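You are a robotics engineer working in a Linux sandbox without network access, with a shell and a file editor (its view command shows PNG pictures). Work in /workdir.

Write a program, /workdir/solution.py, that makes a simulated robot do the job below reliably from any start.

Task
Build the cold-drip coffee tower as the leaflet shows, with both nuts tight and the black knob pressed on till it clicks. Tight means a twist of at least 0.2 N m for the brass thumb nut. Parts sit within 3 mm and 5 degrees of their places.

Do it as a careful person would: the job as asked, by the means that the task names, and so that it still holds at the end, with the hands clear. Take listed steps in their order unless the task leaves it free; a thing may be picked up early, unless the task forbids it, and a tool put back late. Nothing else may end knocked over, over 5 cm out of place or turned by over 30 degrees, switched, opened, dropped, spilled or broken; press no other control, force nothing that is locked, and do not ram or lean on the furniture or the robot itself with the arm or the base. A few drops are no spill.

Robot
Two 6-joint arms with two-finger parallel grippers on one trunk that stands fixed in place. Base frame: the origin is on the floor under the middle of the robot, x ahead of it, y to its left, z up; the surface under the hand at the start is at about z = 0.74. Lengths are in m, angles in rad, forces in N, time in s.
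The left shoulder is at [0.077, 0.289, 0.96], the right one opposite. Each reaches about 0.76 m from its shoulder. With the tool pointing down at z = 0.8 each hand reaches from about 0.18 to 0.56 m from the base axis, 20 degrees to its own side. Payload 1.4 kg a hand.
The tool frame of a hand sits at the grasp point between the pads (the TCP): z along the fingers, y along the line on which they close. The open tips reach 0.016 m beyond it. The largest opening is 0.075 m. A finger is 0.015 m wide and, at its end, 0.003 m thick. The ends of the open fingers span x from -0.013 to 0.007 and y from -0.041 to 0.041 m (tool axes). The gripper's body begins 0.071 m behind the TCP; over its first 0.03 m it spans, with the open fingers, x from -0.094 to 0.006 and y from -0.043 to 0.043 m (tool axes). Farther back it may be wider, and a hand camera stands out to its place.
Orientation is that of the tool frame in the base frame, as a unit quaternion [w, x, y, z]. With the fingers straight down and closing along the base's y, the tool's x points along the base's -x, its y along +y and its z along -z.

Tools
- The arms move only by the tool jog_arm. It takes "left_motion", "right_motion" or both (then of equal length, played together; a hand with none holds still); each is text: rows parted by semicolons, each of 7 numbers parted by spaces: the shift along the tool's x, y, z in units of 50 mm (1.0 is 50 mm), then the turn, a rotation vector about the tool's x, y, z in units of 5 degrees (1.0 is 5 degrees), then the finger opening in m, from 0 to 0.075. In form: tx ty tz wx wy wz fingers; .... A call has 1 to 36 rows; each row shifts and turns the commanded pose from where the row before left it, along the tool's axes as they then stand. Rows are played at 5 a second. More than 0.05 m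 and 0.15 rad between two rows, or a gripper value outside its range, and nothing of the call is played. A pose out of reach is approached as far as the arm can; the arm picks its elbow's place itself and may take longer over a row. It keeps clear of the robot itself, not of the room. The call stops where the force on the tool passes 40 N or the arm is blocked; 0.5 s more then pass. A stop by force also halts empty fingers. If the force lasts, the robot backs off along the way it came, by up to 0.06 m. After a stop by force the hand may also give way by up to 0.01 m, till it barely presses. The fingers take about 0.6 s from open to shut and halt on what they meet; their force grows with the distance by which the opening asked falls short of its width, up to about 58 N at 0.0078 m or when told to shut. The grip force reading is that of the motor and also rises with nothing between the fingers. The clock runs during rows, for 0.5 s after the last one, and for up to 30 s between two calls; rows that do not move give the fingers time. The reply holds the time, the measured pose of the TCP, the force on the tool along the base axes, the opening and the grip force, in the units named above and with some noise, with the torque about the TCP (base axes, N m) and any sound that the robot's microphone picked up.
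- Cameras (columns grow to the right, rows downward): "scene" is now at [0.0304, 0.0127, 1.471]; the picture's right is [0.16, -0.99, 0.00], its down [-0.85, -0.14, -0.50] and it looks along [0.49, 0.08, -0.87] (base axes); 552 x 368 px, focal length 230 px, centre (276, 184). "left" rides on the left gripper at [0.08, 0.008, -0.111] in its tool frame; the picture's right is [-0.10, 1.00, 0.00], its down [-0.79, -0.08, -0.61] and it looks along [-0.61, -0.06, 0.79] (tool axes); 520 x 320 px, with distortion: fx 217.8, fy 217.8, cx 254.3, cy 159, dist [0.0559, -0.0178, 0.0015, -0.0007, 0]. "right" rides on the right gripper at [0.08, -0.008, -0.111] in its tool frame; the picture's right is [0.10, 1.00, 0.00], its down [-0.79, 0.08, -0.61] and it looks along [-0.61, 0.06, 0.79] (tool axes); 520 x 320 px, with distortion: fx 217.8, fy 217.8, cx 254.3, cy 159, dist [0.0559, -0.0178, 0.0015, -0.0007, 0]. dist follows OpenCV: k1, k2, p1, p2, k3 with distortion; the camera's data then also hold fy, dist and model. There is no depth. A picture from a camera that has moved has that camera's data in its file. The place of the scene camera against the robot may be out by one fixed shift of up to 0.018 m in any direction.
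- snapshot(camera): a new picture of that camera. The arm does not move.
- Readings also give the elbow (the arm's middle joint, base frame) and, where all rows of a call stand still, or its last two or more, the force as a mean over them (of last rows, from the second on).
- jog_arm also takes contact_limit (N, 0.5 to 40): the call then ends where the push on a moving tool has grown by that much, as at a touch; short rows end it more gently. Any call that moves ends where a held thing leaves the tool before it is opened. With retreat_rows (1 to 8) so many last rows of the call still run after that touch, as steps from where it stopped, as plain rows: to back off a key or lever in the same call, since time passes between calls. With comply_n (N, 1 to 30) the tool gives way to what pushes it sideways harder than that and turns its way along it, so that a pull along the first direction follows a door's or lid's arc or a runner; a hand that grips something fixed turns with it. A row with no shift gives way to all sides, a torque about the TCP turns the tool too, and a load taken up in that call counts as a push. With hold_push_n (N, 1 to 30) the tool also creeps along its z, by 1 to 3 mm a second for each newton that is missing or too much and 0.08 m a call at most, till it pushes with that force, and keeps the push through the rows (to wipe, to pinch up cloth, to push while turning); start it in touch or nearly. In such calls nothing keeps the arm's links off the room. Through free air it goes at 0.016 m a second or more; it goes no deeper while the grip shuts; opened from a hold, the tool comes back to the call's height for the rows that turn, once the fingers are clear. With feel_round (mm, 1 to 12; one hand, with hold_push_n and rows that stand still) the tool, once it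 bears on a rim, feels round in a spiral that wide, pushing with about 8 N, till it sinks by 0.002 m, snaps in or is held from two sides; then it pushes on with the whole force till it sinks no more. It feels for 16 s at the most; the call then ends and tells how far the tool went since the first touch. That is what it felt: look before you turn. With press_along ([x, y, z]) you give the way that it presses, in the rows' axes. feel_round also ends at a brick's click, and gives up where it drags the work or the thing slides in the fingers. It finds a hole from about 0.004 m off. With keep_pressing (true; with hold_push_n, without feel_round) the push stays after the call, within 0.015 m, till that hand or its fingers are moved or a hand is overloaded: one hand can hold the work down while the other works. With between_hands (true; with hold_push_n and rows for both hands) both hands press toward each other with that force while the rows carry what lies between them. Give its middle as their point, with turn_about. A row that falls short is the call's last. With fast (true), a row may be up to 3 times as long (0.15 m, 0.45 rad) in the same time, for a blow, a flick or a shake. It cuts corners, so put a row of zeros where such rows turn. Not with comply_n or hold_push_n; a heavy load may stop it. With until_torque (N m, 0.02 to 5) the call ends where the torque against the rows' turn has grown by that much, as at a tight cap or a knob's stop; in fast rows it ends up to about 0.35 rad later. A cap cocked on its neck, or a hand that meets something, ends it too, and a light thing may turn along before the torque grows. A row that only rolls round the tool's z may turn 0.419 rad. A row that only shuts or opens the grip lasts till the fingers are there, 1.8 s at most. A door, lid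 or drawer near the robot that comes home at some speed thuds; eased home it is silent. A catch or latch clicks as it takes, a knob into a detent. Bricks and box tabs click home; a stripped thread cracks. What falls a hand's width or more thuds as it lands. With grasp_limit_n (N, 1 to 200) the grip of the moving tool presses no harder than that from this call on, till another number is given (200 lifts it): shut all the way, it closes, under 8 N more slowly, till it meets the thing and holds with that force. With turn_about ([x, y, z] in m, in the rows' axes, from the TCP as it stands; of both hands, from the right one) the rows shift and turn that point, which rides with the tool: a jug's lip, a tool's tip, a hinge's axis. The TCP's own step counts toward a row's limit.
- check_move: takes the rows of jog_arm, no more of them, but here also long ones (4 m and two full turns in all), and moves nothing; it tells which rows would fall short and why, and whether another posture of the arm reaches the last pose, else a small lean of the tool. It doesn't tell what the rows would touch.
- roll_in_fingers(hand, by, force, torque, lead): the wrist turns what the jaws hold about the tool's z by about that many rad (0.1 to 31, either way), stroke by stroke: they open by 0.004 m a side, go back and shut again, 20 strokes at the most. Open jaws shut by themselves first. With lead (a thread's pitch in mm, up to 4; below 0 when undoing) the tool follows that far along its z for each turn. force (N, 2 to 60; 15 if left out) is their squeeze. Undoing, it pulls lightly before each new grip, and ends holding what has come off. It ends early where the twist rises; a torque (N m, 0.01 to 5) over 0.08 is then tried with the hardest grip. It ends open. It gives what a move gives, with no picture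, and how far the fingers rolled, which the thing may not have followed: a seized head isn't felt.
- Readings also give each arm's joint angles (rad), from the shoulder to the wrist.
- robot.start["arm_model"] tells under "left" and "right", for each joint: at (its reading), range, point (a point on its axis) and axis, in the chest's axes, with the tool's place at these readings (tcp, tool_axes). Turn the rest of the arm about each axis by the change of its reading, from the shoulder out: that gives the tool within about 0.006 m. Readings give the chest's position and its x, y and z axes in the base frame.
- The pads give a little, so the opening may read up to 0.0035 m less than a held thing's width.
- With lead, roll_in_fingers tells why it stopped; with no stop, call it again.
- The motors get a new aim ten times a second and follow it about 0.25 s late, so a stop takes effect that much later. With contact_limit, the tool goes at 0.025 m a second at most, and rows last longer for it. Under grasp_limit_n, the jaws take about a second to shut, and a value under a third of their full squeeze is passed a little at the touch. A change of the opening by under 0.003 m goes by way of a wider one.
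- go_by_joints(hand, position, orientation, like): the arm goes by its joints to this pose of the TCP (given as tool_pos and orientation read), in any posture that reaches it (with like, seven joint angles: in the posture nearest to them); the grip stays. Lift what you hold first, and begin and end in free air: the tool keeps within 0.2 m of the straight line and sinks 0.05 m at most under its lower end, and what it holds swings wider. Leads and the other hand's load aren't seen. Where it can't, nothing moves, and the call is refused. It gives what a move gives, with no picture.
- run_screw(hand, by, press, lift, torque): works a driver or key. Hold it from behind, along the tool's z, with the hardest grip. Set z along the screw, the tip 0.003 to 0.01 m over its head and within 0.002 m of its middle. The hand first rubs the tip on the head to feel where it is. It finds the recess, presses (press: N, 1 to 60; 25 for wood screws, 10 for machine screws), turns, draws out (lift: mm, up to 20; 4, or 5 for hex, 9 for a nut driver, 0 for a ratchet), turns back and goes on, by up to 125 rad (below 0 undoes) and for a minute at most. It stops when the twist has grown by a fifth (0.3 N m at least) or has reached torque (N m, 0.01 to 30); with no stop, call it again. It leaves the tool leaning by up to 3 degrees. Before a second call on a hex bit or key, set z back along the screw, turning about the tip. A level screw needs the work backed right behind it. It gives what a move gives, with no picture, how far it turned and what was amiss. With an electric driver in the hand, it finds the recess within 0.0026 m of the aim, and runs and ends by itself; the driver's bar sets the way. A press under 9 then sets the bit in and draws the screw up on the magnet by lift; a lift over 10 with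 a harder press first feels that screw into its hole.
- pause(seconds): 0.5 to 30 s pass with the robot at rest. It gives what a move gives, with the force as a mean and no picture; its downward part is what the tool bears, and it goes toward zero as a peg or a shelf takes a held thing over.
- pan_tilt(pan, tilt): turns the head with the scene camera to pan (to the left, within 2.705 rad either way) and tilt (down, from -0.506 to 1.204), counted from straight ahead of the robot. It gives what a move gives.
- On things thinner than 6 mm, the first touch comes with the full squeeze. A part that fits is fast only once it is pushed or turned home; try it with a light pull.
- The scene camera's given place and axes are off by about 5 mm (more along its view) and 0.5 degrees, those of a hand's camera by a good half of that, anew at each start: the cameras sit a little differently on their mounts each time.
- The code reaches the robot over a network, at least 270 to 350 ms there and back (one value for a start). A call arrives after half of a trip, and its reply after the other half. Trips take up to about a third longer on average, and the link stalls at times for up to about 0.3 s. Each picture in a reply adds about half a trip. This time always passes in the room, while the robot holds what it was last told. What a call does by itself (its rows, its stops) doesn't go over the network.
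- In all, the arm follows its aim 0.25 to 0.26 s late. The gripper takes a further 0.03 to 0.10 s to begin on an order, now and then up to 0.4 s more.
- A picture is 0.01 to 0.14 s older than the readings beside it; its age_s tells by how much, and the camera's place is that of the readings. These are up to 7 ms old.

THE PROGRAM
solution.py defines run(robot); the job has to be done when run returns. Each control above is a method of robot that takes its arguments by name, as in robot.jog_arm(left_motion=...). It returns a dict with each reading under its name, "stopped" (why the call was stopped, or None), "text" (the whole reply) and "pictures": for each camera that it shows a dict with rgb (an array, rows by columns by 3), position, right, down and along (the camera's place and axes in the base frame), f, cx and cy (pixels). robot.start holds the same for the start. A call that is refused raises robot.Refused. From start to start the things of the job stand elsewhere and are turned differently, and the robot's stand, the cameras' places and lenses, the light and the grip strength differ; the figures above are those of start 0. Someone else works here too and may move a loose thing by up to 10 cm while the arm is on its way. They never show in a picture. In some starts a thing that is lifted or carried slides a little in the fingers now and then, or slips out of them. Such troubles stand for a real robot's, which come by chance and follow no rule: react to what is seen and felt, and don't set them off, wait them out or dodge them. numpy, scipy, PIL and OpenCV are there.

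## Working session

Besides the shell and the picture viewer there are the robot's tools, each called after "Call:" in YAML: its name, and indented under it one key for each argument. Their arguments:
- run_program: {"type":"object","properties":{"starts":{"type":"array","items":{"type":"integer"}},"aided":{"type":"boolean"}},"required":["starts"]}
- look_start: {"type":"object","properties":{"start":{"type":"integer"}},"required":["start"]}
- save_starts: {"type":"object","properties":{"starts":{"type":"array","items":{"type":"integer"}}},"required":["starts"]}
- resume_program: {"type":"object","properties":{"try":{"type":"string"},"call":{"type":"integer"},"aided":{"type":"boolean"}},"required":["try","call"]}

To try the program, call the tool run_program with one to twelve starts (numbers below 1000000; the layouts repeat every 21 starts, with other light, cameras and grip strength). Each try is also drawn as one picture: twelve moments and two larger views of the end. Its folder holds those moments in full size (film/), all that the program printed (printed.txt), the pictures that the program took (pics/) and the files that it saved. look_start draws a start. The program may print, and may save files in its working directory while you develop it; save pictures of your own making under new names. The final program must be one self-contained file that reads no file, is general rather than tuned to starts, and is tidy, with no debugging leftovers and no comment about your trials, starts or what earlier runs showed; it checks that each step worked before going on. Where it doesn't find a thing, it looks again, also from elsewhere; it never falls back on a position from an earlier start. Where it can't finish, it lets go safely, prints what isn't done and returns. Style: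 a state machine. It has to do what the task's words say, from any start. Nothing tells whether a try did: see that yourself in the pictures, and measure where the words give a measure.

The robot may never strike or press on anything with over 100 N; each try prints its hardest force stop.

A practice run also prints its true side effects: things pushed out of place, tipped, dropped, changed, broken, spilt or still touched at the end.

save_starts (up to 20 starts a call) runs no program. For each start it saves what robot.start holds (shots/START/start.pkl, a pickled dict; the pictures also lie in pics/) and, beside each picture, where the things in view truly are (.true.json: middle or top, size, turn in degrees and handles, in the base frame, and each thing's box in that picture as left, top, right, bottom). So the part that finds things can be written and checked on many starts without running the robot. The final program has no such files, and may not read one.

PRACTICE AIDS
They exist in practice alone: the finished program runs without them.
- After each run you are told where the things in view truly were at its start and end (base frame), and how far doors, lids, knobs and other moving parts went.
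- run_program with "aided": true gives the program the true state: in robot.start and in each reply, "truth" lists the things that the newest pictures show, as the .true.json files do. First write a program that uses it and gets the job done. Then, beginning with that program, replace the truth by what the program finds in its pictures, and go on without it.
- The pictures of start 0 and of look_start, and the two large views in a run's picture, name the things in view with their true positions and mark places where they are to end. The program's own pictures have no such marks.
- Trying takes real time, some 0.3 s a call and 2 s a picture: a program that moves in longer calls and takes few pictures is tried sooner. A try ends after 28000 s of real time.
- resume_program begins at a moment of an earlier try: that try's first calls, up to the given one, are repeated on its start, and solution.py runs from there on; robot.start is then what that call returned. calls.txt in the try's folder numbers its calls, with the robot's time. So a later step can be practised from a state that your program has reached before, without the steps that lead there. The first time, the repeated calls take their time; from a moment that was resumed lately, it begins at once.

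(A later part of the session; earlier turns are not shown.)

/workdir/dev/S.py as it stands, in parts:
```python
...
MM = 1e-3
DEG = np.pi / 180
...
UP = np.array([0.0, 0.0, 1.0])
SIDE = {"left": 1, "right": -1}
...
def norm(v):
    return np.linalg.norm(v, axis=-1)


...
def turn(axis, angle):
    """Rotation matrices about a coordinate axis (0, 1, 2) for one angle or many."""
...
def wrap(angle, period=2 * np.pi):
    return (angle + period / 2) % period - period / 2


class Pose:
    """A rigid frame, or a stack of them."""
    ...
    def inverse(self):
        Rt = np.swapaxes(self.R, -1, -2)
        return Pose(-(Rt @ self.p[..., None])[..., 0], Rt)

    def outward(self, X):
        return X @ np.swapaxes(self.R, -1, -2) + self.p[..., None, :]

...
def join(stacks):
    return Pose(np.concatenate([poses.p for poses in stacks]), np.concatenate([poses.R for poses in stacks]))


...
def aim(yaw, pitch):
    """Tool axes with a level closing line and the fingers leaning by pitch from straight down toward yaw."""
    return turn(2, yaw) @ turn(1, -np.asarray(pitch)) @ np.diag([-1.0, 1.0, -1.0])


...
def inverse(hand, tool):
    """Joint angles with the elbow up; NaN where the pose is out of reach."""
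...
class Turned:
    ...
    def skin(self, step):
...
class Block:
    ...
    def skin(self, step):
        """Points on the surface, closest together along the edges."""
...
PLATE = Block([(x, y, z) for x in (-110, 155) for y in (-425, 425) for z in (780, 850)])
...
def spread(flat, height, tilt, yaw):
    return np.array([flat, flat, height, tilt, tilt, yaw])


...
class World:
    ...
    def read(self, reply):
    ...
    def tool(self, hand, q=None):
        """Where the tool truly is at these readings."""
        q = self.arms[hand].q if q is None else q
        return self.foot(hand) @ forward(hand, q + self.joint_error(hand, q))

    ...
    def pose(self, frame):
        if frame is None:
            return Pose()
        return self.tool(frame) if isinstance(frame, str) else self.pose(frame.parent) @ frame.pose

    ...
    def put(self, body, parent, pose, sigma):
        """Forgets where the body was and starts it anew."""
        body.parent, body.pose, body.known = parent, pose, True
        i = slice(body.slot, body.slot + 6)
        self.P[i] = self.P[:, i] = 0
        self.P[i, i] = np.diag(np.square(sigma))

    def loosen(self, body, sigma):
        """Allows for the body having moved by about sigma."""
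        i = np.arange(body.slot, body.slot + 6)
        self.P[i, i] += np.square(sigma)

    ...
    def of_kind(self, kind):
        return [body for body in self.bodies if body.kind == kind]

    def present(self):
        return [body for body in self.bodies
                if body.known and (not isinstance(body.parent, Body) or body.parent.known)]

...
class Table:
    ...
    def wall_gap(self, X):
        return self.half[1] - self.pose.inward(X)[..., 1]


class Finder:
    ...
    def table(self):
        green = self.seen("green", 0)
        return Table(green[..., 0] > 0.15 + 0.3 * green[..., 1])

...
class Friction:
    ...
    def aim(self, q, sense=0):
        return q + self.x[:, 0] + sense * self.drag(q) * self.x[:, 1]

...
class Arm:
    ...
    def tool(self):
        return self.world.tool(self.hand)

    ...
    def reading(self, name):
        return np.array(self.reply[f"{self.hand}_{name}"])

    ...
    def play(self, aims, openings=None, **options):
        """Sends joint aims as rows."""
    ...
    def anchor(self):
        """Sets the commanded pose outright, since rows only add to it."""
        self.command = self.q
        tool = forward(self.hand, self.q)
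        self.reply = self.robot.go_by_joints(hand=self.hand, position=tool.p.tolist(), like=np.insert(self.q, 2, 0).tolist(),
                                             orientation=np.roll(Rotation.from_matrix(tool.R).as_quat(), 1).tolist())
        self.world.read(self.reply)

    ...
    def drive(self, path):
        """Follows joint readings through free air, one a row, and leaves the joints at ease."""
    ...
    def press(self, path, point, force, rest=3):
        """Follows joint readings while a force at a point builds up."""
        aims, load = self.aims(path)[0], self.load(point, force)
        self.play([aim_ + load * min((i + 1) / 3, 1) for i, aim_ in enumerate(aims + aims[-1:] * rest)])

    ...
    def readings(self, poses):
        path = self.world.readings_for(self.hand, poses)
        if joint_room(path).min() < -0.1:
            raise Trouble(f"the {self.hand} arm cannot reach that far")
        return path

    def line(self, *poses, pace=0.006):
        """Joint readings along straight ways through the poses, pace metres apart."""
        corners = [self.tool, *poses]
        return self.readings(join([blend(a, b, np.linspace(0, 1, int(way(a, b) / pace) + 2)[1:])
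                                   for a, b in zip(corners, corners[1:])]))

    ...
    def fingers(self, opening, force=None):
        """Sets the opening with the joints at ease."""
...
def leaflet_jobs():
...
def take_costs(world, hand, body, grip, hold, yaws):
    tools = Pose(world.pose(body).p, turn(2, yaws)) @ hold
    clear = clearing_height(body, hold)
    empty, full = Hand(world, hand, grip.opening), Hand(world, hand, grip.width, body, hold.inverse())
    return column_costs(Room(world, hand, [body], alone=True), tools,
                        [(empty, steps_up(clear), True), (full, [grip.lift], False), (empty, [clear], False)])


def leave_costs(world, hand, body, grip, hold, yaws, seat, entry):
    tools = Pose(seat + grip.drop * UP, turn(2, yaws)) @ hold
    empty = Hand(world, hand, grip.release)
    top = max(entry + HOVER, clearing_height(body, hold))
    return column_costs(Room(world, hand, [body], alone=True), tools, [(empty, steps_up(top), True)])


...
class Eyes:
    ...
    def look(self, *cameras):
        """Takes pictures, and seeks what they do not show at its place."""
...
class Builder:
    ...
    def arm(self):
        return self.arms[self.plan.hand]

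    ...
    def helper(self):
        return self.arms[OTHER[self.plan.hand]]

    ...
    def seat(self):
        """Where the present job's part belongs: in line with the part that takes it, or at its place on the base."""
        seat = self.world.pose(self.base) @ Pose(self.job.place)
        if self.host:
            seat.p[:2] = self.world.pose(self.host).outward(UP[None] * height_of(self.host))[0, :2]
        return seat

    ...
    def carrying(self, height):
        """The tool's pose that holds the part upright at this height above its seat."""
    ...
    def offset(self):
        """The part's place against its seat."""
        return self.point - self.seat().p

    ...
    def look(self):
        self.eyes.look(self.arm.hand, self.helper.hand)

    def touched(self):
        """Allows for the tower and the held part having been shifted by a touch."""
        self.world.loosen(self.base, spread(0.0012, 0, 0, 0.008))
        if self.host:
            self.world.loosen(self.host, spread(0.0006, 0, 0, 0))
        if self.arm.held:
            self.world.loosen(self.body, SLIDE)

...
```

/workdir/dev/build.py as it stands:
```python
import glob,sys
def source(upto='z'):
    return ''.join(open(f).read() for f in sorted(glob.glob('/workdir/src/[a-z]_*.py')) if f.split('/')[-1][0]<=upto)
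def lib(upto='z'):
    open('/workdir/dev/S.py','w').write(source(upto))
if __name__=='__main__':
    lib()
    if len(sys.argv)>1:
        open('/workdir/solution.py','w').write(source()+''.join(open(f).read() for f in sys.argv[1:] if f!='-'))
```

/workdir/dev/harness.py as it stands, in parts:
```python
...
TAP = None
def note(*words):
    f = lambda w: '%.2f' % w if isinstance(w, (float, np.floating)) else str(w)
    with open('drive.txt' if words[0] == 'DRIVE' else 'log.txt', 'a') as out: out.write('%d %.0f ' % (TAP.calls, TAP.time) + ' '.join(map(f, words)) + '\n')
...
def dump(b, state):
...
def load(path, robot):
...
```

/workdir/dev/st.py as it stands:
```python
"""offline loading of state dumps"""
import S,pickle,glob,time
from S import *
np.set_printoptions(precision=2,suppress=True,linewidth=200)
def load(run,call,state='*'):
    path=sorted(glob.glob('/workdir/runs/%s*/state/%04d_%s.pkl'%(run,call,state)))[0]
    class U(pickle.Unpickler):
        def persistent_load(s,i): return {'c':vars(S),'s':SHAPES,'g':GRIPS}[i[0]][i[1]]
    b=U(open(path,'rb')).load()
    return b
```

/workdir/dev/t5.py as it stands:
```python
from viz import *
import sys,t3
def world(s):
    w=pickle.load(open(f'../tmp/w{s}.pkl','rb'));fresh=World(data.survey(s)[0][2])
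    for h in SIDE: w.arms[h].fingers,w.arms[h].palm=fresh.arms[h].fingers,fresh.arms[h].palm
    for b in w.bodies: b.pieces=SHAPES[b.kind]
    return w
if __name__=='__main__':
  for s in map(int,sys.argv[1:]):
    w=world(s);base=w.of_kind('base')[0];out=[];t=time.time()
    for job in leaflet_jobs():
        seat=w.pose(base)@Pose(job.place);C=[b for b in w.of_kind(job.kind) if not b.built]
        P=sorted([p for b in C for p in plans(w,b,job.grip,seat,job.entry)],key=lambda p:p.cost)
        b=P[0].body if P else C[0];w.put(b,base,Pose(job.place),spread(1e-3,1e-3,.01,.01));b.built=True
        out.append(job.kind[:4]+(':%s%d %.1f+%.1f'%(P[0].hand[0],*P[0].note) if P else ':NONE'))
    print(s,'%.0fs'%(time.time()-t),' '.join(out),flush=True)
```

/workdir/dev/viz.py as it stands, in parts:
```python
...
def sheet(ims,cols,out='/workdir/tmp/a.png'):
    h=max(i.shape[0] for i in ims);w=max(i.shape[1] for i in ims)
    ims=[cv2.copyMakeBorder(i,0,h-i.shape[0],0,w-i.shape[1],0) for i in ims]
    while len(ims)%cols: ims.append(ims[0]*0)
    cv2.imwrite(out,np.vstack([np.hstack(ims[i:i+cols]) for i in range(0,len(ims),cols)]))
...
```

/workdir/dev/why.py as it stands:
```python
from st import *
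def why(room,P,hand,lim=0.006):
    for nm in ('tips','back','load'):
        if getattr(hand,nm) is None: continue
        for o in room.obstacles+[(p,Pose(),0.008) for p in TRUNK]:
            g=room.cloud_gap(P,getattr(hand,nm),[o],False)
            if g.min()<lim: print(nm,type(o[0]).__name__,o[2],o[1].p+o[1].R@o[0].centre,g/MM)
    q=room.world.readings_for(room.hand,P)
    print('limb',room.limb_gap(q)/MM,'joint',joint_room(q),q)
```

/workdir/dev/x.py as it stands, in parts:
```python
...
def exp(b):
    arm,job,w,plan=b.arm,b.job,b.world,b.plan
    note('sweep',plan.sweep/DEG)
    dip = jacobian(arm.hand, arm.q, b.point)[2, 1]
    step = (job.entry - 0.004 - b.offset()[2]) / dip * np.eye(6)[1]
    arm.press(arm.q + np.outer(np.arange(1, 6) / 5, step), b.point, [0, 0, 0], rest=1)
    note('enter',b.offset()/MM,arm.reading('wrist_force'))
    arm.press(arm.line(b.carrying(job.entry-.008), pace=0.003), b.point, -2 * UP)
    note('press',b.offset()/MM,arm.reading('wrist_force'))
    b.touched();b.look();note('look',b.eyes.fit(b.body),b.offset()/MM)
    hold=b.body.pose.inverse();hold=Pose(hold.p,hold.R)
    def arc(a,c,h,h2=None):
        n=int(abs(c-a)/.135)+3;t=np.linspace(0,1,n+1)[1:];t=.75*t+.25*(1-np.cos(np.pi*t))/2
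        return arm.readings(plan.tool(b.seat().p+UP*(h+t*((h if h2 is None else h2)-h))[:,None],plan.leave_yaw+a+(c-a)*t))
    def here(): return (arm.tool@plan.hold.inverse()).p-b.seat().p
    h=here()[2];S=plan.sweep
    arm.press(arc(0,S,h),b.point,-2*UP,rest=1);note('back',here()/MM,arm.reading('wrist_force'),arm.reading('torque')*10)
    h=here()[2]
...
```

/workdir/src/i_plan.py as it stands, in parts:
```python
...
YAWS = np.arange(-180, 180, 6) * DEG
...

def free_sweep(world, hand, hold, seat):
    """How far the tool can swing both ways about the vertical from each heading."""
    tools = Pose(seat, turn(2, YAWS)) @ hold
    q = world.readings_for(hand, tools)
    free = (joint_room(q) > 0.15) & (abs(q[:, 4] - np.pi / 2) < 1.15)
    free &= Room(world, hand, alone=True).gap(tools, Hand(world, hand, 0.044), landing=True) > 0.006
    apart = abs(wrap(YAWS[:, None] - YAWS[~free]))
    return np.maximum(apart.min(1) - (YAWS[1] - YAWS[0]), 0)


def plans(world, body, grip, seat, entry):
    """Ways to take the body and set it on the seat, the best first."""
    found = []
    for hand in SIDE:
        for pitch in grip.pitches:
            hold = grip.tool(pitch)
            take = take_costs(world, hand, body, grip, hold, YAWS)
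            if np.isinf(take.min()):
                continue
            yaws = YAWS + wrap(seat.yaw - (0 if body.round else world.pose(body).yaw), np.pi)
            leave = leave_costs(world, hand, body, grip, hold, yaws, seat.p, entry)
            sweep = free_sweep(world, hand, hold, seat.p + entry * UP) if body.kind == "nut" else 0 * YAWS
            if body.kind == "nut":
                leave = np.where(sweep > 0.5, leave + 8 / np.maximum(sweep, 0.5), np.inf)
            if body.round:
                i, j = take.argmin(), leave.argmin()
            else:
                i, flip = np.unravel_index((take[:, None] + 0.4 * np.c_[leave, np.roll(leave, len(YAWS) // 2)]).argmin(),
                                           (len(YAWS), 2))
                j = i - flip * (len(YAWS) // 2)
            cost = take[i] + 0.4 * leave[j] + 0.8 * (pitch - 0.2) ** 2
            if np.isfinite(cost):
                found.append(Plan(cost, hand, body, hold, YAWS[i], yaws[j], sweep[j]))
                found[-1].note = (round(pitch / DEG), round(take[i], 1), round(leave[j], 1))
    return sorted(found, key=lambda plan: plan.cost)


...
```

Call:
resume_program:
  try: "021_start21"
  call: 384
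  aided: true

```text
start 21: the program ran to its end; ended at 1065 s after 72 calls; force stops 0; side effects: ct nut0 is still touched; picture: runs/023_start21/film.png
truly, at the start (base frame, m): tower base middle [0.447, 0.053, 0.857], turned -84.0 degrees; cork mat middle [0.326, 0.053, 0.745], turned 98.0 degrees; glass carafe middle [0.385, -0.086, 0.769], turned 160.0 degrees; white funnel lid middle [0.274, -0.028, 0.747], turned -94.0 degrees; wooden pillar middle [0.533, -0.079, 0.793], turned -89.0 degrees; wooden pillar middle [0.534, -0.127, 0.793], turned -89.0 degrees; wooden pillar middle [0.581, -0.078, 0.793], turned -89.0 degrees; wooden pillar middle [0.582, -0.126, 0.793], turned -89.0 degrees; tower shelf middle [0.558, 0.059, 0.745], turned -94.0 degrees; black collar middle [0.259, 0.155, 0.748], turned -44.0 degrees; tower shelf middle [0.553, 0.251, 0.745], turned -89.0 degrees; black collar middle [0.276, 0.255, 0.748], turned -110.0 degrees; amber grounds cylinder middle [0.366, 0.228, 0.773], turned 26.0 degrees; ceramic filter disc middle [0.292, 0.341, 0.761], turned 8.0 degrees; steel drip dish middle [0.458, 0.315, 0.747], turned 67.0 degrees; blue water flask middle [0.553, 0.391, 0.779], turned 3.0 degrees
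truly, at the end (base frame, m): tower base middle [0.446, 0.054, 0.857], turned -85.0 degrees; cork mat middle [0.446, 0.054, 0.763], turned 151.0 degrees; glass carafe middle [0.444, 0.054, 0.797], turned -142.0 degrees; white funnel lid middle [0.444, 0.053, 0.826], turned -39.0 degrees; wooden pillar middle [0.453, -0.005, 0.803], turned -55.0 degrees; wooden pillar middle [0.44, 0.114, 0.803], turned -87.0 degrees; wooden pillar middle [0.452, -0.005, 0.903], turned -53.0 degrees; wooden pillar middle [0.441, 0.113, 0.903], turned -21.0 degrees; tower shelf middle [0.446, 0.055, 0.953], turned -85.0 degrees; black collar middle [0.446, 0.054, 0.858], turned 25.0 degrees; tower shelf middle [0.446, 0.055, 0.853], turned -84.0 degrees; black collar middle [0.276, 0.255, 0.748], turned -110.0 degrees; amber grounds cylinder middle [0.445, 0.054, 0.883], turned -35.0 degrees; ceramic filter disc middle [0.445, 0.054, 0.891], turned -77.0 degrees; steel drip dish middle [0.444, 0.055, 0.917], turned 25.0 degrees; blue water flask middle [0.553, 0.391, 0.779], turned 3.0 degrees
<run_path>.Trouble: the right arm cannot reach that far
```

```bash
cd /workdir; grep -A200 'PLAN nut' runs/023*/log.txt | grep -v 'amiss\|MOVED' | cut -c1-170 | sed 's/  */ /g'
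```

```text
427 1000 PLAN nut 1 right 45 0.20 12.00 18.00 -24.97
435 1021 approach 0.80 [ 0.5 -0.7 -0.7]
436 1024 grasp miss [ 1.5 1.1 -0.9]
437 1026 grasp miss [-0.1 0.4 0.1]
438 1028 width 23.20 16.7 [0. 0.3 0.2]
444 1044 carry 0.62 [ 0.1 4. 29.1] [ 8.7 0. 20. ] 0.68
447 1047 align 0.57 [-2.6 0.4 19.6] 0.42 [ 0. 11.1 0. -6.7 12.6 0. ] [0.8 0.4 0.3]
448 1050 align 0.57 [-0.9 -0.1 20.6] 0.27 [ 0. 11.1 0. -2.7 3.5 0. ] [0.8 0.4 0.3]
449 1052 align 0.57 [-1.4 -0.3 21.8] 0.32 [ 0. 14.1 0. -4.3 5. 0. ] [0.8 0.4 0.4]
450 1054 align 0.57 [-0.6 -1.1 22.6] 0.70 [ 0. 14.4 0. -3.6 -1.8 0. ] [0.8 0.5 0.4]
451 1056 align 0.57 [-0.3 -0.7 22.9] 0.74 [ 0. 14.8 0. -1.5 -1.6 0. ] [0.8 0.5 0.4]
451 1056 sweep 42.00
452 1058 enter [ 0.1 0.1 14.1] [-1.7 -2.6 -1. ]
453 1060 press [ 0.2 -0.6 8.2] [2.2 4.1 3.9]
455 1060 look 0.59 [ 0.6 -0.4 8.3]
456 1065 back [0.9 0.1 8. ] [2.3 3.1 2.4] [-0.1 0.2 0.1]
456 1065 Traceback (most recent call last):
 File "solution.py", line 2208, in run
 state = b.step(state) if hasattr(b, 'step') else state()
 ~~~~~^^
 File "solution.py", line 2225, in <lambda>
 Builder.enter=lambda s: exp(s) if s.job.kind=='nut' else s.enter0()
 ~~~^^^
 File "solution.py", line 2245, in exp
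 arm.press(arc(S,-S,h),b.point,-2*UP,rest=1);note('fwd',here()/MM,arm.reading('wrist_force'),arm.reading('torque')*10)
 ~~~^^^^^^^^
 File "solution.py", line 2240, in arc
 return arm.readings(plan.tool(b.seat().p+UP*(h+t*((h if h2 is None else h2)-h))[:,None],plan.leave_yaw+a+(c-a)*t))
 ~~~~~~~~~~~~^^^^^^^^^^^^^^^^^^^^^^^^^^^^^^^^^^^^^^^^^^^^^^^^^^^^^^^^^^^^^^^^^^^^^^^^^^^^^^^^^^^^^^^^^^^^^^^
 File "solution.py", line 1508, in readings
 raise Trouble(f"the {self.hand} arm cannot reach that far")
<run_path>.Trouble: the right arm cannot reach that far

456 1065 END real 233 cpu 13
```

```bash
cd /workdir; python3 - <<'E'
def sub(f,a,b,n=1):
    s=open(f).read(); assert s.count(a)>=1,(f,a); open(f,'w').write(s.replace(a,b) if n==0 else s.replace(a,b,n))
f='src/i_plan.py'
sub(f,"def free_sweep(world, hand, hold, seat):","def free_sweep(world, hand, hold, yaws, seat):")
sub(f,"tools = Pose(seat, turn(2, YAWS)) @ hold\n    q = world","tools = Pose(seat, turn(2, yaws)) @ hold\n    q = world")
sub(f,"wrap(YAWS[:, None] - YAWS[~free])","wrap(yaws[:, None] - yaws[~free])")
sub(f,"(YAWS[1] - YAWS[0]), 0)","(yaws[1] - yaws[0]), 0)")
sub(f,"free_sweep(world, hand, hold, seat.p + entry * UP)","free_sweep(world, hand, hold, yaws, seat.p + entry * UP)")
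sub('dev/x.py',"    b.touched();b.look();note('look'","""    for d in (.004,0.001):
        arm.press(arm.line(b.carrying(max(d,b.offset()[2]-.003)), pace=0.003), b.point, -2 * UP)
        note('press',b.offset()/MM,arm.reading('wrist_force'))
    b.touched();b.look();note('look'""")
E
cd dev; python3 build.py harness.py x.py
```

```text
(no output)
```

Call:
resume_program:
  try: "021_start21"
  call: 384
  aided: true

```text
start 21: the program ran to its end; ended at 1338 s after 167 calls; force stops 0; side effects: none; picture: runs/024_start21/film.png
truly, at the start (base frame, m): tower base middle [0.447, 0.053, 0.857], turned -84.0 degrees; cork mat middle [0.326, 0.053, 0.745], turned 98.0 degrees; glass carafe middle [0.385, -0.086, 0.769], turned 160.0 degrees; white funnel lid middle [0.274, -0.028, 0.747], turned -94.0 degrees; wooden pillar middle [0.533, -0.079, 0.793], turned -89.0 degrees; wooden pillar middle [0.534, -0.127, 0.793], turned -89.0 degrees; wooden pillar middle [0.581, -0.078, 0.793], turned -89.0 degrees; wooden pillar middle [0.582, -0.126, 0.793], turned -89.0 degrees; tower shelf middle [0.558, 0.059, 0.745], turned -94.0 degrees; black collar middle [0.259, 0.155, 0.748], turned -44.0 degrees; tower shelf middle [0.553, 0.251, 0.745], turned -89.0 degrees; black collar middle [0.276, 0.255, 0.748], turned -110.0 degrees; amber grounds cylinder middle [0.366, 0.228, 0.773], turned 26.0 degrees; ceramic filter disc middle [0.292, 0.341, 0.761], turned 8.0 degrees; steel drip dish middle [0.458, 0.315, 0.747], turned 67.0 degrees; blue water flask middle [0.553, 0.391, 0.779], turned 3.0 degrees
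truly, at the end (base frame, m): tower base middle [0.446, 0.054, 0.857], turned -85.0 degrees; cork mat middle [0.446, 0.053, 0.763], turned 151.0 degrees; glass carafe middle [0.444, 0.053, 0.797], turned -142.0 degrees; white funnel lid middle [0.444, 0.052, 0.826], turned -39.0 degrees; wooden pillar middle [0.452, -0.006, 0.803], turned -54.0 degrees; wooden pillar middle [0.44, 0.114, 0.803], turned -87.0 degrees; wooden pillar middle [0.452, -0.006, 0.903], turned -53.0 degrees; wooden pillar middle [0.441, 0.113, 0.903], turned -21.0 degrees; tower shelf middle [0.446, 0.054, 0.953], turned -84.0 degrees; black collar middle [0.445, 0.054, 0.858], turned 26.0 degrees; tower shelf middle [0.446, 0.054, 0.853], turned -84.0 degrees; black collar middle [0.276, 0.255, 0.748], turned -110.0 degrees; amber grounds cylinder middle [0.445, 0.054, 0.883], turned -35.0 degrees; ceramic filter disc middle [0.445, 0.053, 0.891], turned -77.0 degrees; steel drip dish middle [0.444, 0.055, 0.917], turned 25.0 degrees; blue water flask middle [0.553, 0.391, 0.779], turned 3.0 degrees
```

```bash
cd /workdir; grep -A200 'PLAN nut' runs/024*/log.txt | grep -v 'amiss\|MOVED' | cut -c1-170 | sed 's/  */ /g'
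```

```text
428 1003 PLAN nut 1 left 40 0.10 8.30 -48.00 -37.09
436 1025 approach 0.86 [-1. -1. 0.4]
437 1028 grasp miss [ 0.1 -1.6 0.3]
438 1030 grasp miss [-1.4 1. -1.7]
439 1032 grasp miss [ 0.2 0.4 -0.5]
440 1034 width 23.40 16.1 [ 0.4 -0.2 0.4]
445 1048 carry 0.70 [-1.7 -0.5 31.7] [ 8.3 -0.1 21.2] 0.19
448 1052 align 0.64 [-1.8 0.5 18.7] 0.51 [ 0. 7.5 0. -6.7 4. 0. ] [0.2 0.3 0.2]
449 1055 align 0.64 [-0.1 -0. 19.3] 0.24 [0. 6.8 0. 0.2 0.4 0. ] [0.3 0.3 0.3]
449 1055 sweep 60.00
450 1057 enter [-0.1 -0.2 14.9] [0.1 0.2 0.3]
451 1059 press [0.7 0.8 8. ] [ 2.5 -2.9 1.3]
452 1061 press [-0.8 -1.3 6.8] [0.5 0.7 3.1]
453 1063 press [0.6 0.4 6.5] [-1.6 0.3 6.5]
455 1063 look 0.65 [-0.1 -0.2 7.9]
456 1068 back [-3.4 -1.3 7.8] [-1.6 3. 0.6] [ 0.1 -0.1 -3. ]
457 1073 fwd [1.5 4.6 7. ] [-3.4 1.6 -0.4] [ 0.3 -0.5 0.4]
459 1073 look 0.65 [1.2 3.6 8.5]
463 1081 LOOK 0 0.64 [0.1 0.1 7.6] 0.33 [448. 51.4 739.9] 94.91 [ 2.9 -0.1 9.4]
465 1089 stroke 0 [ 2.6 -2. 9.3] [ 2.1 -0.3 7.7] [ -0.5 9.9 -16.8 22.4 -12.1 -9. ] 25.10 [-2.8 1.2 0.3] [0.3 0.6 0.9]
469 1095 LOOK 1 0.62 [0.1 0.1 7.1] 0.26 [448.2 51.3 739.9] 94.94 [-0.2 1.7 8.2]
471 1103 stroke 1 [-0.9 0.8 7.4] [2.2 4.5 7.4] [ 4.4 5.7 -3. 0.1 -22.5 -11.7] 23.90 [-3.5 1.8 0.7] [ 0.2 -0.1 0.5]
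475 1110 LOOK 2 0.58 [0.1 0. 7. ] 0.58 [448.1 51.5 739.9] 94.91 [-0.6 0.8 6.8]
477 1118 stroke 2 [-0.4 1. 6.5] [2.2 2.1 5.3] [ 1.4 -7.3 10.5 -5.3 -13.1 -7.1] 25.20 [-3.9 1.5 -0.4] [0.3 0.1 0.6]
481 1125 LOOK 3 0.62 [0.1 0.1 6.5] 0.49 [448. 51.3 739.9] 94.93 [ 1. -0. 7.]
483 1133 stroke 3 [ 0.6 -0.9 6.7] [2.4 2.9 6.1] [ 3. 10.8 -17. 14.4 -16.9 -4.4] 23.50 [-3.5 1.3 0.5] [ 0.2 -0.2 0.5]
487 1146 stroke 4 [-0.1 0.6 7.5] [2.2 1.2 6.4] [ 3.7 -2.4 6.7 -0.7 -3.7 -8.7] 25.20 [-3.5 1.2 -0.1] [-0.1 0.1 0.4]
491 1161 stroke 5 [0.2 1.3 4.3] [2.4 3.4 3.9] [ 2.1 -9.3 16.3 -12.2 -19.7 -8.5] 23.80 [-3.7 1.9 -0.1] [ 0.7 -0.2 0.5]
495 1168 LOOK 6 0.59 [0.2 0. 5.4] 0.41 [447.9 51.3 739.9] 94.96 [0.2 1.9 7.6]
497 1176 stroke 6 [-0.4 0.9 7.1] [2.5 3.8 6. ] [ 4. -0.8 9.4 -6.6 -20. -11.1] 23.70 [-3.8 2.3 -0.3] [0.3 0. 0.4]
501 1191 stroke 7 [0.8 0.4 5.6] [2.4 0.6 4.3] [ 0.8 1.4 -3.4 10.5 -9.6 -11.3] 25.60 [-3.2 0.4 -0.1] [0.3 0.5 0.3]
505 1204 stroke 8 [ 0. -2. 3.1] [2.4 4.8 0.8] [ 3.5 -3.6 -0.5 -3.8 -21.6 -1.2] 23.70 [-3.5 1.6 -1. ] [0.6 0.3 0.4]
509 1210 LOOK 9 0.53 [0.3 0.1 4.3] 0.86 [448.3 51.1 739.9] 95.03 [-0.9 0.9 3.6]
511 1219 stroke 9 [-0.7 0.6 3.2] [1.9 2.5 2.4] [ 2.4 -10.9 16.6 -12.2 -12.8 -6.6] 25.40 [-3.9 2.1 0.4] [ 0.8 -0.1 1. ]
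515 1232 stroke 10 [0. 2.1 4.5] [1.6 2. 3.2] [ 1.6 -9.8 18.9 -12.6 -12.3 -11.7] 23.80 [-1.9 0.8 0.4] [0.4 0.1 0.7]
519 1246 stroke 11 [ 0.2 -1.4 3.1] [2. 2.1 1.8] [ 3. 0. -3.8 4.8 -9.5 -8.3] 25.40 [-2.8 1.1 -0.3] [0.3 0.5 0.5]
523 1253 LOOK 12 0.52 [0.2 0.1 3. ] 0.99 [448.2 51.1 739.9] 95.16 [-0.8 1.5 2. ]
525 1262 stroke 12 [-0.9 1.1 1.6] [1.9 4.2 1.7] [ 4.3 -3.6 7. -8.2 -18.2 -9.5] 23.70 [-2.4 0.8 1. ] [0.3 0. 0.4]
529 1275 stroke 13 [2.3 0.9 3.9] [ 1.4 -0.8 2.5] [ -1.1 -10.4 19.5 -7.8 -5.2 -11.6] 25.40 [-3. 0.6 0.5] [0. 0.4 0.5]
533 1289 stroke 14 [-2.2 -1.9 0.8] [2. 4.6 0.2] [ 5.6 7.1 -15.5 7.7 -14.7 -6.3] 23.60 [-2.4 2. 0. ] [0.3 0.6 0.5]
537 1295 LOOK 15 0.59 [0.1 0.1 1.7] 0.55 [448.1 51. 739.9] 95.17 [0.6 2.3 2.7]
539 1304 stroke 15 [0.1 1.4 2.3] [1.7 0.5 1.4] [ 2.8 -11.3 20.6 -11. -3.9 -9.2] 25.20 [-3.3 0. -0.3] [0.2 0.2 0.8]
543 1316 stroke 16 [-0.3 -0.4 -0.1] [ 2.3 4.4 -1.1] [ 3.8 -7.9 11.7 -12.4 -19.5 -6. ] 23.70 [-3.7 2.4 -0.1] [0.5 0.3 0.3]
547 1330 stroke 17 [0.6 0.2 1.6] [1.8 0. 0.2] [ -0.1 -4.9 7.9 2.9 -9.1 -22.1] 25.60 [-3.3 0.6 -1.4] [0.3 0.1 1. ]
551 1337 LOOK 18 0.56 [0. 0.1 0.5] 0.36 [448.3 51. 739.9] 95.13 [0.5 0.5 0.7]
551 1337 END real 876 cpu 22
```

```bash
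cd /workdir/dev; cat > x.py <<'E'
RESUME=('024_start21',449,'enter')
def PREPARE(b):
    def go(): return exp(b)
    return go
def exp(b):
    arm,job,w,plan=b.arm,b.job,b.world,b.plan
    TAP.calls=551
    w.read(TAP.start);arm.anchor();arm.opening=.042
    w.put(b.body,b.base,Pose(job.place+.0005*UP),spread(3e-4,.001,.02,1e-3));b.touched();b.look();b.touched();b.look()
    def here(): return (arm.tool@plan.hold.inverse())
    def ang(): return wrap(here().yaw-plan.leave_yaw)
    def arc(by,rate=.135):
        n=int(abs(by)/rate)+2;t=np.linspace(0,1,n+1)[1:]
        c=Pose(b.point);return arm.readings(Pose(b.point,turn(2,by*t))@(c.inverse()@arm.tool))
    def rep(tag,path=None):
        b.touched();w.loosen(b.base,spread(.001,0,0,.02));w.loosen(b.body,spread(0,3e-4,0,0));b.eyes.look(b.helper.hand)
        note(tag,'ang',ang()/DEG,'h',b.offset()[2]/MM,'base',w.pose(b.base).yaw/DEG,(here().p-b.seat().p)/MM,'' if path is None else (path[-1]-arm.q)/MM,arm.width/MM,arm.reading('wrist_force'),arm.reading('torque')*10)
    def back(a):
        arm.play([arm.friction.aim(arm.q)],.042)
        t=np.linspace(0,1,16)[1:];a0=ang()
        arm.drive(arm.readings(plan.tool(b.seat().p+0*t[:,None],plan.leave_yaw+a0+(a-a0)*t)))
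    rep('start');y0=w.pose(b.base).yaw
    for k in range(3):
        arm.fingers(0,8)
        for i in range(5):
            path=arc(-22*DEG);arm.press(path,b.point,[0,0,0],rest=1);rep('light',path)
            if abs(w.pose(b.base).yaw-y0)>4*DEG: break
        else:
            back(plan.sweep);continue
        break
    back(.4);dump(b,'tight')
    y0=w.pose(b.base).yaw
    arm.fingers(0,45);rep('shut')
    q0=arm.q;P=b.point;T0=arm.tool;c=Pose(P)
    F=arm.load(P,-15*UP)
    arm.play([arm.friction.aim(q0)+F*s for s in (.3,.6,1,1)]);rep('pressed')
    for i in range(1,12):
        path=arm.readings(Pose(P,turn(2,-np.array([i-.5,i])*3*DEG))@(c.inverse()@T0))
        sense=np.sign(path[-1]-q0)*(abs(path[-1]-q0)>.002)
        arm.play([arm.friction.aim(q,sense)+F for q in (*path,path[-1],path[-1])]);rep('tight%d'%(3*i),path)
        if abs(w.pose(b.base).yaw-y0)>4*DEG: break
    arm.play([arm.friction.aim(arm.q)]*3);rep('eased')
    arm.fingers(.042);rep('open')
    dump(b,'done')
E
python3 build.py harness.py x.py
```

```text
(no output)
```

Call:
resume_program:
  try: "024_start21"
  call: 551
  aided: true

```text
start 21: the program ran to its end; ended at 1366 s after 15 calls; force stops 0; side effects: none; picture: runs/025_start21/film.png
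truly, at the start (base frame, m): tower base middle [0.447, 0.053, 0.857], turned -84.0 degrees; cork mat middle [0.326, 0.053, 0.745], turned 98.0 degrees; glass carafe middle [0.385, -0.086, 0.769], turned 160.0 degrees; white funnel lid middle [0.274, -0.028, 0.747], turned -94.0 degrees; wooden pillar middle [0.533, -0.079, 0.793], turned -89.0 degrees; wooden pillar middle [0.534, -0.127, 0.793], turned -89.0 degrees; wooden pillar middle [0.581, -0.078, 0.793], turned -89.0 degrees; wooden pillar middle [0.582, -0.126, 0.793], turned -89.0 degrees; tower shelf middle [0.558, 0.059, 0.745], turned -94.0 degrees; black collar middle [0.259, 0.155, 0.748], turned -44.0 degrees; tower shelf middle [0.553, 0.251, 0.745], turned -89.0 degrees; black collar middle [0.276, 0.255, 0.748], turned -110.0 degrees; amber grounds cylinder middle [0.366, 0.228, 0.773], turned 26.0 degrees; ceramic filter disc middle [0.292, 0.341, 0.761], turned 8.0 degrees; steel drip dish middle [0.458, 0.315, 0.747], turned 67.0 degrees; blue water flask middle [0.553, 0.391, 0.779], turned 3.0 degrees
truly, at the end (base frame, m): tower base middle [0.438, 0.046, 0.857], turned -76.0 degrees; cork mat middle [0.438, 0.045, 0.763], turned 160.0 degrees; glass carafe middle [0.436, 0.045, 0.797], turned -133.0 degrees; white funnel lid middle [0.435, 0.044, 0.826], turned -31.0 degrees; wooden pillar middle [0.453, -0.012, 0.803], turned -46.0 degrees; wooden pillar middle [0.423, 0.104, 0.803], turned -79.0 degrees; wooden pillar middle [0.452, -0.012, 0.903], turned -44.0 degrees; wooden pillar middle [0.423, 0.104, 0.903], turned -13.0 degrees; tower shelf middle [0.438, 0.046, 0.953], turned -76.0 degrees; black collar middle [0.437, 0.046, 0.858], turned 34.0 degrees; tower shelf middle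 [0.438, 0.046, 0.853], turned -76.0 degrees; black collar middle [0.276, 0.255, 0.748], turned -110.0 degrees; amber grounds cylinder middle [0.437, 0.046, 0.883], turned -27.0 degrees; ceramic filter disc middle [0.437, 0.045, 0.891], turned -69.0 degrees; steel drip dish middle [0.435, 0.047, 0.917], turned 33.0 degrees; blue water flask middle [0.553, 0.391, 0.779], turned 3.0 degrees
<run_path>.Trouble: the left arm cannot reach that far
```

```bash
cd /workdir; cat runs/025*/log.txt | grep -v 'amiss\|MOVED' | cut -c1-190 | sed 's/  */ /g'
```

```text
557 1345 start ang 49.42 h 8.22 base 96.28 [-22.1 7. 11.7] 41.60 [-0.1 -0.5 -0.7] [0.4 0.2 0. ]
560 1356 light ang 27.99 h 8.23 base 96.33 [-13.5 13.7 13.9] [ 3. -1.7 7.5 0.4 -3.9 -7. ] 0.10 [ 2. -2.6 0.8] [0.4 0.2 0.2]
562 1359 light ang 6.25 h 8.16 base 96.29 [-4.5 17.1 17.6] [ 1.5 7.5 -2.1 7.2 -1.6 -2.8] 0.10 [ 2. -1.6 0.6] [0.3 0. 0.4]
564 1362 light ang -15.23 h 8.17 base 96.23 [ 6.8 17.9 20. ] [ 3.4 -1.6 9.5 -0.3 -5.4 -3.3] 0.10 [-1.8 1.5 -1. ] [-0.1 -0.3 -0.2]
566 1365 light ang -36.81 h 8.19 base 96.23 [17.9 13.3 21.2] [ 1.8 1.8 -1.8 13.2 -5. -4. ] 0.10 [-3.5 0.7 -2.3] [ 0.1 -0.4 0. ]
566 1365 Traceback (most recent call last):
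 File "solution.py", line 2208, in run
 state = b.step(state) if hasattr(b, 'step') else state()
 ~~~~~^^
 File "solution.py", line 2218, in go
 def go(): return exp(b)
 ~~~^^^
 File "solution.py", line 2241, in exp
 path=arc(-22*DEG);arm.press(path,b.point,[0,0,0],rest=1);rep('light',path)
 File "solution.py", line 2229, in arc
 c=Pose(b.point);return arm.readings(Pose(b.point,turn(2,by*t))@(c.inverse()@arm.tool))
 ~~~~~~~~~~~~^^^^^^^^^^^^^^^^^^^^^^^^^^^^^^^^^^^^^^^^^^^^^^^^^^^
 File "solution.py", line 1508, in readings
 raise Trouble(f"the {self.hand} arm cannot reach that far")
<run_path>.Trouble: the left arm cannot reach that far

566 1365 END real 29 cpu 4
```

```bash
cd /workdir; python3 - <<'E'
import pickle
r=pickle.load(open('runs/024_start21/rec.pkl','rb'))
print(r[-1][0], r[-3][0]); 
for x in r[-3:]:
    print({k:v for k,v in x[2].items() if k in('time','left_tool_pos','left_joint angles','left_opening')})
r=pickle.load(open('runs/025_start21/rec.pkl','rb'))
for n,kw,rep in r[:1]:
    print(n,str(kw)[:500]);print(rep['text'])
E
tail -20 runs/025_start21/calls.txt | head -8; cd dev; python3 show.py 025 553-556
```

```text
snapshot jog_arm
{'time': 1337.1, 'left_tool_pos': [0.4497, -0.0071, 0.9825], 'left_opening': 0.0426, 'left_joint angles': [0.812, 0.745, 0.0, 0.846, 1.276, 2.238, 1.176]}
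{}
{}
go_by_joints {'hand': 'left', 'position': [0.4284915819311415, 0.00020670165166160326, 0.9920100032876242], 'like': [0.8079941869400918, 0.5274861750189499, 0.0, 1.1691114752651426, 1.0468298547218866, 2.14194417113616, 0.9760361782582216], 'orientation': [0.33407362877416086, -0.13444979025347448, 0.9325549420418854, 0.02567770495423277]}
time: 1345.4
left_tool_pos: [0.4284, 0.0, 0.992]
left_orientation: [0.334, -0.134, 0.933, 0.025]
left_wrist_force: [-0.1, -0.5, -0.7]
left_torque: [0.04, 0.02, 0.0]
left_opening: 0.0416
left_grasp_force: 0.1
left_joint angles: [0.808, 0.527, 0.0, 1.169, 1.045, 2.142, 0.976]
left_elbow: [0.1694, 0.1903, 1.1898]
right_tool_pos: [0.412, -0.1069, 0.9807]
right_orientation: [0.47, -0.48, 0.662, 0.332]
right_wrist_force: [-0.1, -1.1, 0.4]
right_torque: [-0.01, 0.01, 0.01]
right_opening: 0.0749
right_grasp_force: 0.1
right_joint angles: [0.192, 0.003, 0.0, 2.225, -0.033, 0.614, -0.545]
right_elbow: [0.0805, -0.2947, 1.224]
chest position: [-0.0001, -0.0001, 0.9601]
chest axes: [[1.0, 0.0, 0.0], [0.0, 1.0, 0.0], [0.0, 0.0, 1.0]]
head pan, tilt: [0.276, 1.061]
547 1336.5 s jog_arm
548 1337.9 s jog_arm
549 1343.2 s jog_arm
550 1343.6 s snapshot
551 1344.1 s snapshot
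552 1345.4 s go_by_joints
553 1345.8 s snapshot
554 1346.4 s snapshot
```

View /workdir/tmp/a.png

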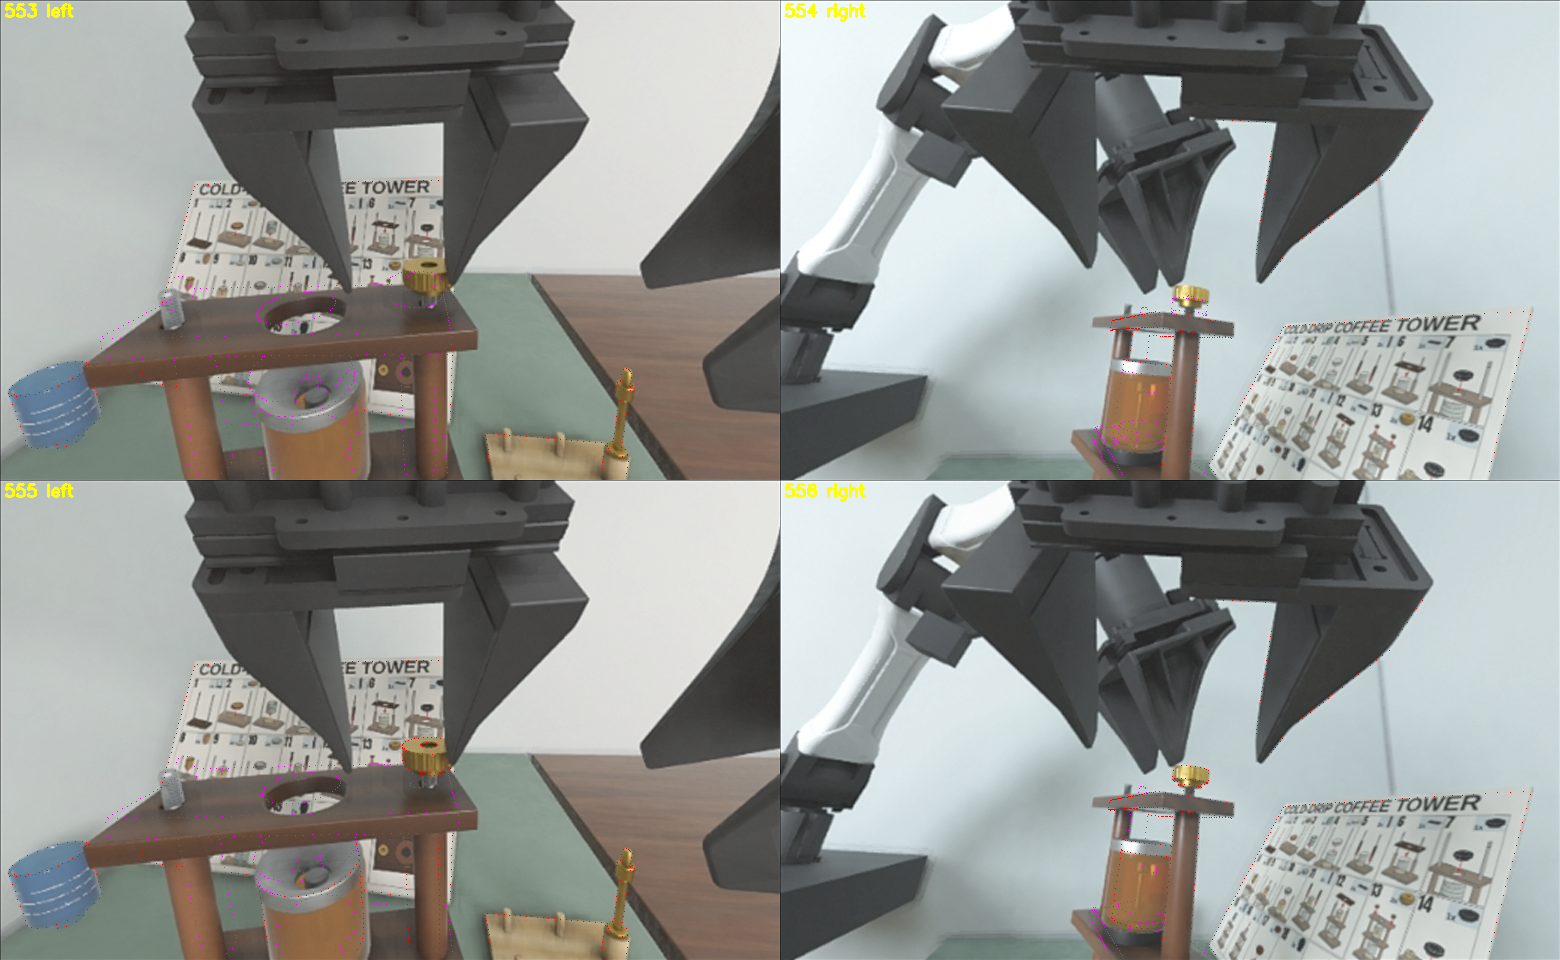

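```bash
cd /workdir/dev; cat > t11.py <<'E'
from t5 import *
from why import why
ims=[]
for s,name in [(int(a.split(':')[0]),a.split(':')[1]) for a in sys.argv[1:]]:
    w=world(s);base=w.of_kind('base')[0];J=leaflet_jobs()
    k=[j.name for j in J].index(name)
    def tk(b,grip): return {h:[take_costs(w,h,b,grip,grip.tool(p),YAWS).min() for p in grip.pitches] for h in SIDE}
    f=lambda v:' '.join('-' if np.isinf(x) else '%.1f'%x for x in v)
    job=J[k];print('==',s,name,'pitches',job.grip.pitches[[0,-1]]/DEG,'base',w.pose(base).p[:2])
    for b in w.of_kind(job.kind): T=tk(b,job.grip);print(' start',w.pose(b).p[:2],'L',f(T['left']),'| R',f(T['right']))
    for j in J[:k]:
        if j.kind==job.kind: continue
        b=[b for b in w.of_kind(j.kind) if not b.built][0];w.put(b,base,Pose(j.place),spread(1e-3,1e-3,.01,.01));b.built=True
    for b in w.of_kind(job.kind): T=tk(b,job.grip);print(' then ',w.pose(b).p[:2],'L',f(T['left']),'| R',f(T['right']))
    seat=w.pose(base)@Pose(job.place)
    print(' leave',' | '.join(h[0]+' '+f([leave_costs(w,h,b,job.grip,job.grip.tool(p),YAWS,seat.p,job.entry).min() for p in job.grip.pitches]) for h in SIDE))
E
python3 t11.py "2:nut 2" "2:upper collar" "3:amber cylinder" > ../tmp/o1.txt & python3 t11.py "5:upper collar" "6:drip dish" "10:drip dish" "1:drip dish" > ../tmp/o2.txt; wait; cat ../tmp/o1.txt ../tmp/o2.txt; cat top.py
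```

```text
== 2 nut 2 pitches [15. 50.] base [0.39 0.07]
 start [ 0.41 -0.19] L - - - 0.6 1.0 2.5 1.9 1.5 | R 0.7 0.5 0.4 0.3 0.3 0.2 0.2 0.7
 start [ 0.18 -0.11] L - - - - - - - - | R - - - - - - - -
 then  [ 0.41 -0.19] L - - - 0.2 0.2 0.2 0.2 0.7 | R 0.1 0.1 0.1 0.2 0.2 0.2 0.2 0.7
 then  [ 0.18 -0.11] L - - - - - - - - | R - - - - - - - -
 leave l 0.7 0.7 0.7 0.7 0.7 0.6 0.6 0.6 | r - - - - 0.7 0.7 0.6 0.6
== 2 upper collar pitches [-10.  45.] base [0.39 0.07]
 start [0.23 0.24] L 0.9 1.0 2.9 - - - - - - - - - | R - - - - - - - - - - - -
 start [0.22 0.17] L 0.4 0.7 1.9 10.2 - - - - - - - 9.2 | R 2.0 4.1 - - - - - - - - - 4.7
 then  [0.23 0.24] L 0.6 1.2 2.9 - - - - - - - - - | R - - - - - - - - - - - -
 then  [0.22 0.17] L 1.3 1.7 1.9 10.2 - - - - - - - 9.2 | R 2.0 4.1 - - - - - - - - - -
 leave l - - - - 0.6 0.3 0.2 0.2 0.2 0.2 0.3 0.3 | r - - - - - - - 0.2 0.1 0.2 0.2 0.2
== 3 amber cylinder pitches [ 0. 60.] base [0.44 0.08]
 start [0.45 0.42] L - - - - - - - - - - - - - | R - - - - - - - - - - - - -
 then  [0.45 0.42] L - - - - - - - - - - - - - | R - - - - - - - - - - - - -
 leave l - 1.1 0.6 0.5 0.5 0.6 1.6 1.7 1.7 1.3 0.7 0.6 0.4 | r - - - - - 1.4 1.3 1.8 1.7 1.3 0.8 0.7 0.5
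== 5 upper collar pitches [-10.  45.] base [0.43 0.09]
 start [0.28 0.29] L 0.6 0.6 0.6 0.4 0.3 0.4 0.5 0.8 1.0 1.1 1.4 1.7 | R - - - - - - - - - 0.3 0.2 0.2
 start [0.41 0.39] L - - - - - - - - - - - - | R - - - - - - - - - - - -
 then  [0.28 0.29] L 0.6 0.3 0.2 0.3 0.3 0.4 0.5 0.8 1.0 1.1 1.4 1.7 | R - - - - - - - - - 0.3 0.2 0.2
 then  [0.41 0.39] L - - - - - - - - - - - - | R - - - - - - - - - - - -
 leave l - - - - - 0.4 0.2 0.2 0.2 0.2 0.3 0.3 | r - - - - - - - - 0.6 0.2 0.2 0.2
== 6 drip dish pitches [-10.  45.] base [0.48 0.16]
 start [0.42 0.47] L - - - - - - - - - - - - | R - - - - - - - - - - - -
 then  [0.42 0.47] L - - - - - - - - - - - - | R - - - - - - - - - - - -
 leave l 2.0 - - - 0.8 0.6 0.5 0.4 0.4 0.4 0.3 0.3 | r - - - - - - - - - - 2.6 0.7
== 10 drip dish pitches [-10.  45.] base [0.41 0.09]
 start [0.41 0.42] L - - - - - - - - - - - - | R - - - - - - - - - - - -
 then  [0.41 0.42] L - - - - - - - - - - - - | R - - - - - - - - - - - -
 leave l 1.6 1.0 0.6 0.6 0.5 0.3 0.3 0.3 0.4 0.4 0.3 0.3 | r - - - - - - - 0.5 0.4 0.6 0.5 0.4
== 1 drip dish pitches [-10.  45.] base [0.37 0.07]
 start [0.23 0.38] L - - - - - - - - - - - - | R - - - - - - - - - - - -
 then  [0.23 0.38] L - - - - - - - - - - - - | R - - - - - - - - - - - -
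 leave l 0.7 0.5 0.5 0.4 0.4 0.3 0.2 0.3 0.4 0.4 0.3 0.3 | r - - - - - 0.3 0.2 0.2 0.3 0.7 0.6 0.6
import pickle,json
from geo import *
ims=[]
for s in range(20):
    st=pickle.load(open(f'../shots/{s}/start.pkl','rb'));cam=Camera(st['pictures']['scene'])
    xs=np.arange(0.9,0.1,-0.0025);ys=np.arange(0.66,-0.32,-0.0025)
    X=np.stack([*np.meshgrid(xs,ys,indexing='ij'),np.full((len(xs),len(ys)),.74)],-1)
    im=cam.sample(cam.rgb[:,:,::-1].copy(),cam.project(X))
    for x in np.arange(.2,.9,.1):
        for y in np.arange(-.3,.65,.1): cv2.circle(im,(int((0.66-y)/.0025),int((.9-x)/.0025)),1,(0,0,255) if abs(y)>1e-3 else (255,0,0),-1)
    cv2.putText(im,str(s),(5,20),0,0.7,(0,0,255),2);ims.append(im)
cv2.imwrite('../tmp/a.png',np.vstack([np.hstack(ims[i*4:i*4+4]) for i in range(5)]))
```

```bash
cd /workdir/dev; cat > t12.py <<'E'
from t5 import *
from why import why
ims=[]
for s,kind,near in ((2,'nut',(.18,-.11)),(3,'amber',(.45,.42)),(5,'collar',(.41,.39)),(6,'dish',(.42,.47)),(10,'dish',(.41,.42)),(1,'dish',(.23,.38))):
    w=world(s);b=min(w.of_kind(kind),key=lambda b:norm(w.pose(b).p[:2]-near));P=w.pose(b).p
    print(s,kind,P/MM,'wall',w.table.wall_gap(P)/MM,'near',[(o.kind,((w.pose(o).p-P)[:2]/MM).round()) for o in w.present() if o is not b and norm(w.pose(o).p-P)<.13])
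    # plan view
    im=np.full((420,420,3),255,np.uint8);px=lambda X:np.c_[(0.62-X[:,1])/.0022,(0.95-X[:,0])/.0022].astype(np.int32)
    for o in w.present():
        for pc in o.pieces:
            if pc.solid: cv2.polylines(im,[cv2.convexHull(px(w.pose(o).outward(pc.skin(.008))))],True,(0,0,255) if o is b else (0,0,0))
    T=w.table;cv2.polylines(im,[px(T.pose.outward(np.array([[1,1,0],[1,-1,0],[-1,-1,0],[-1,1,0]])*[*T.half,0]))],True,(0,160,0))
    cv2.polylines(im,[cv2.convexHull(px(PLATE.v))],True,(255,0,0));cv2.putText(im,'%d %s'%(s,kind),(5,20),0,.6,(0,0,255),2);ims.append(im)
sheet(ims,3)
E
python3 t12.py
```

```text
2 nut [ 184.   -111.46  740.  ] wall 536.7196998078549 near [('lid', array([ 71., -27.])), ('funnel', array([90., 82.]))]
3 amber [453.34 416.26 739.99] wall 12.737020601687243 near [('dish', array([-101.,  -54.]))]
5 collar [405.24 394.98 739.97] wall 37.021389929077166 near [('flask', array([ -8., -82.]))]
6 dish [421.62 465.62 739.96] wall 32.37569314187794 near [('flask', array([ 21., -84.])), ('collar', array([-104.,   -2.]))]
10 dish [406.91 421.14 739.96] wall 7.857241156889905 near [('flask', array([-90., -31.]))]
1 dish [225.09 381.99 740.  ] wall 56.00672730357125 near [('collar', array([ -8., -97.]))]
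```

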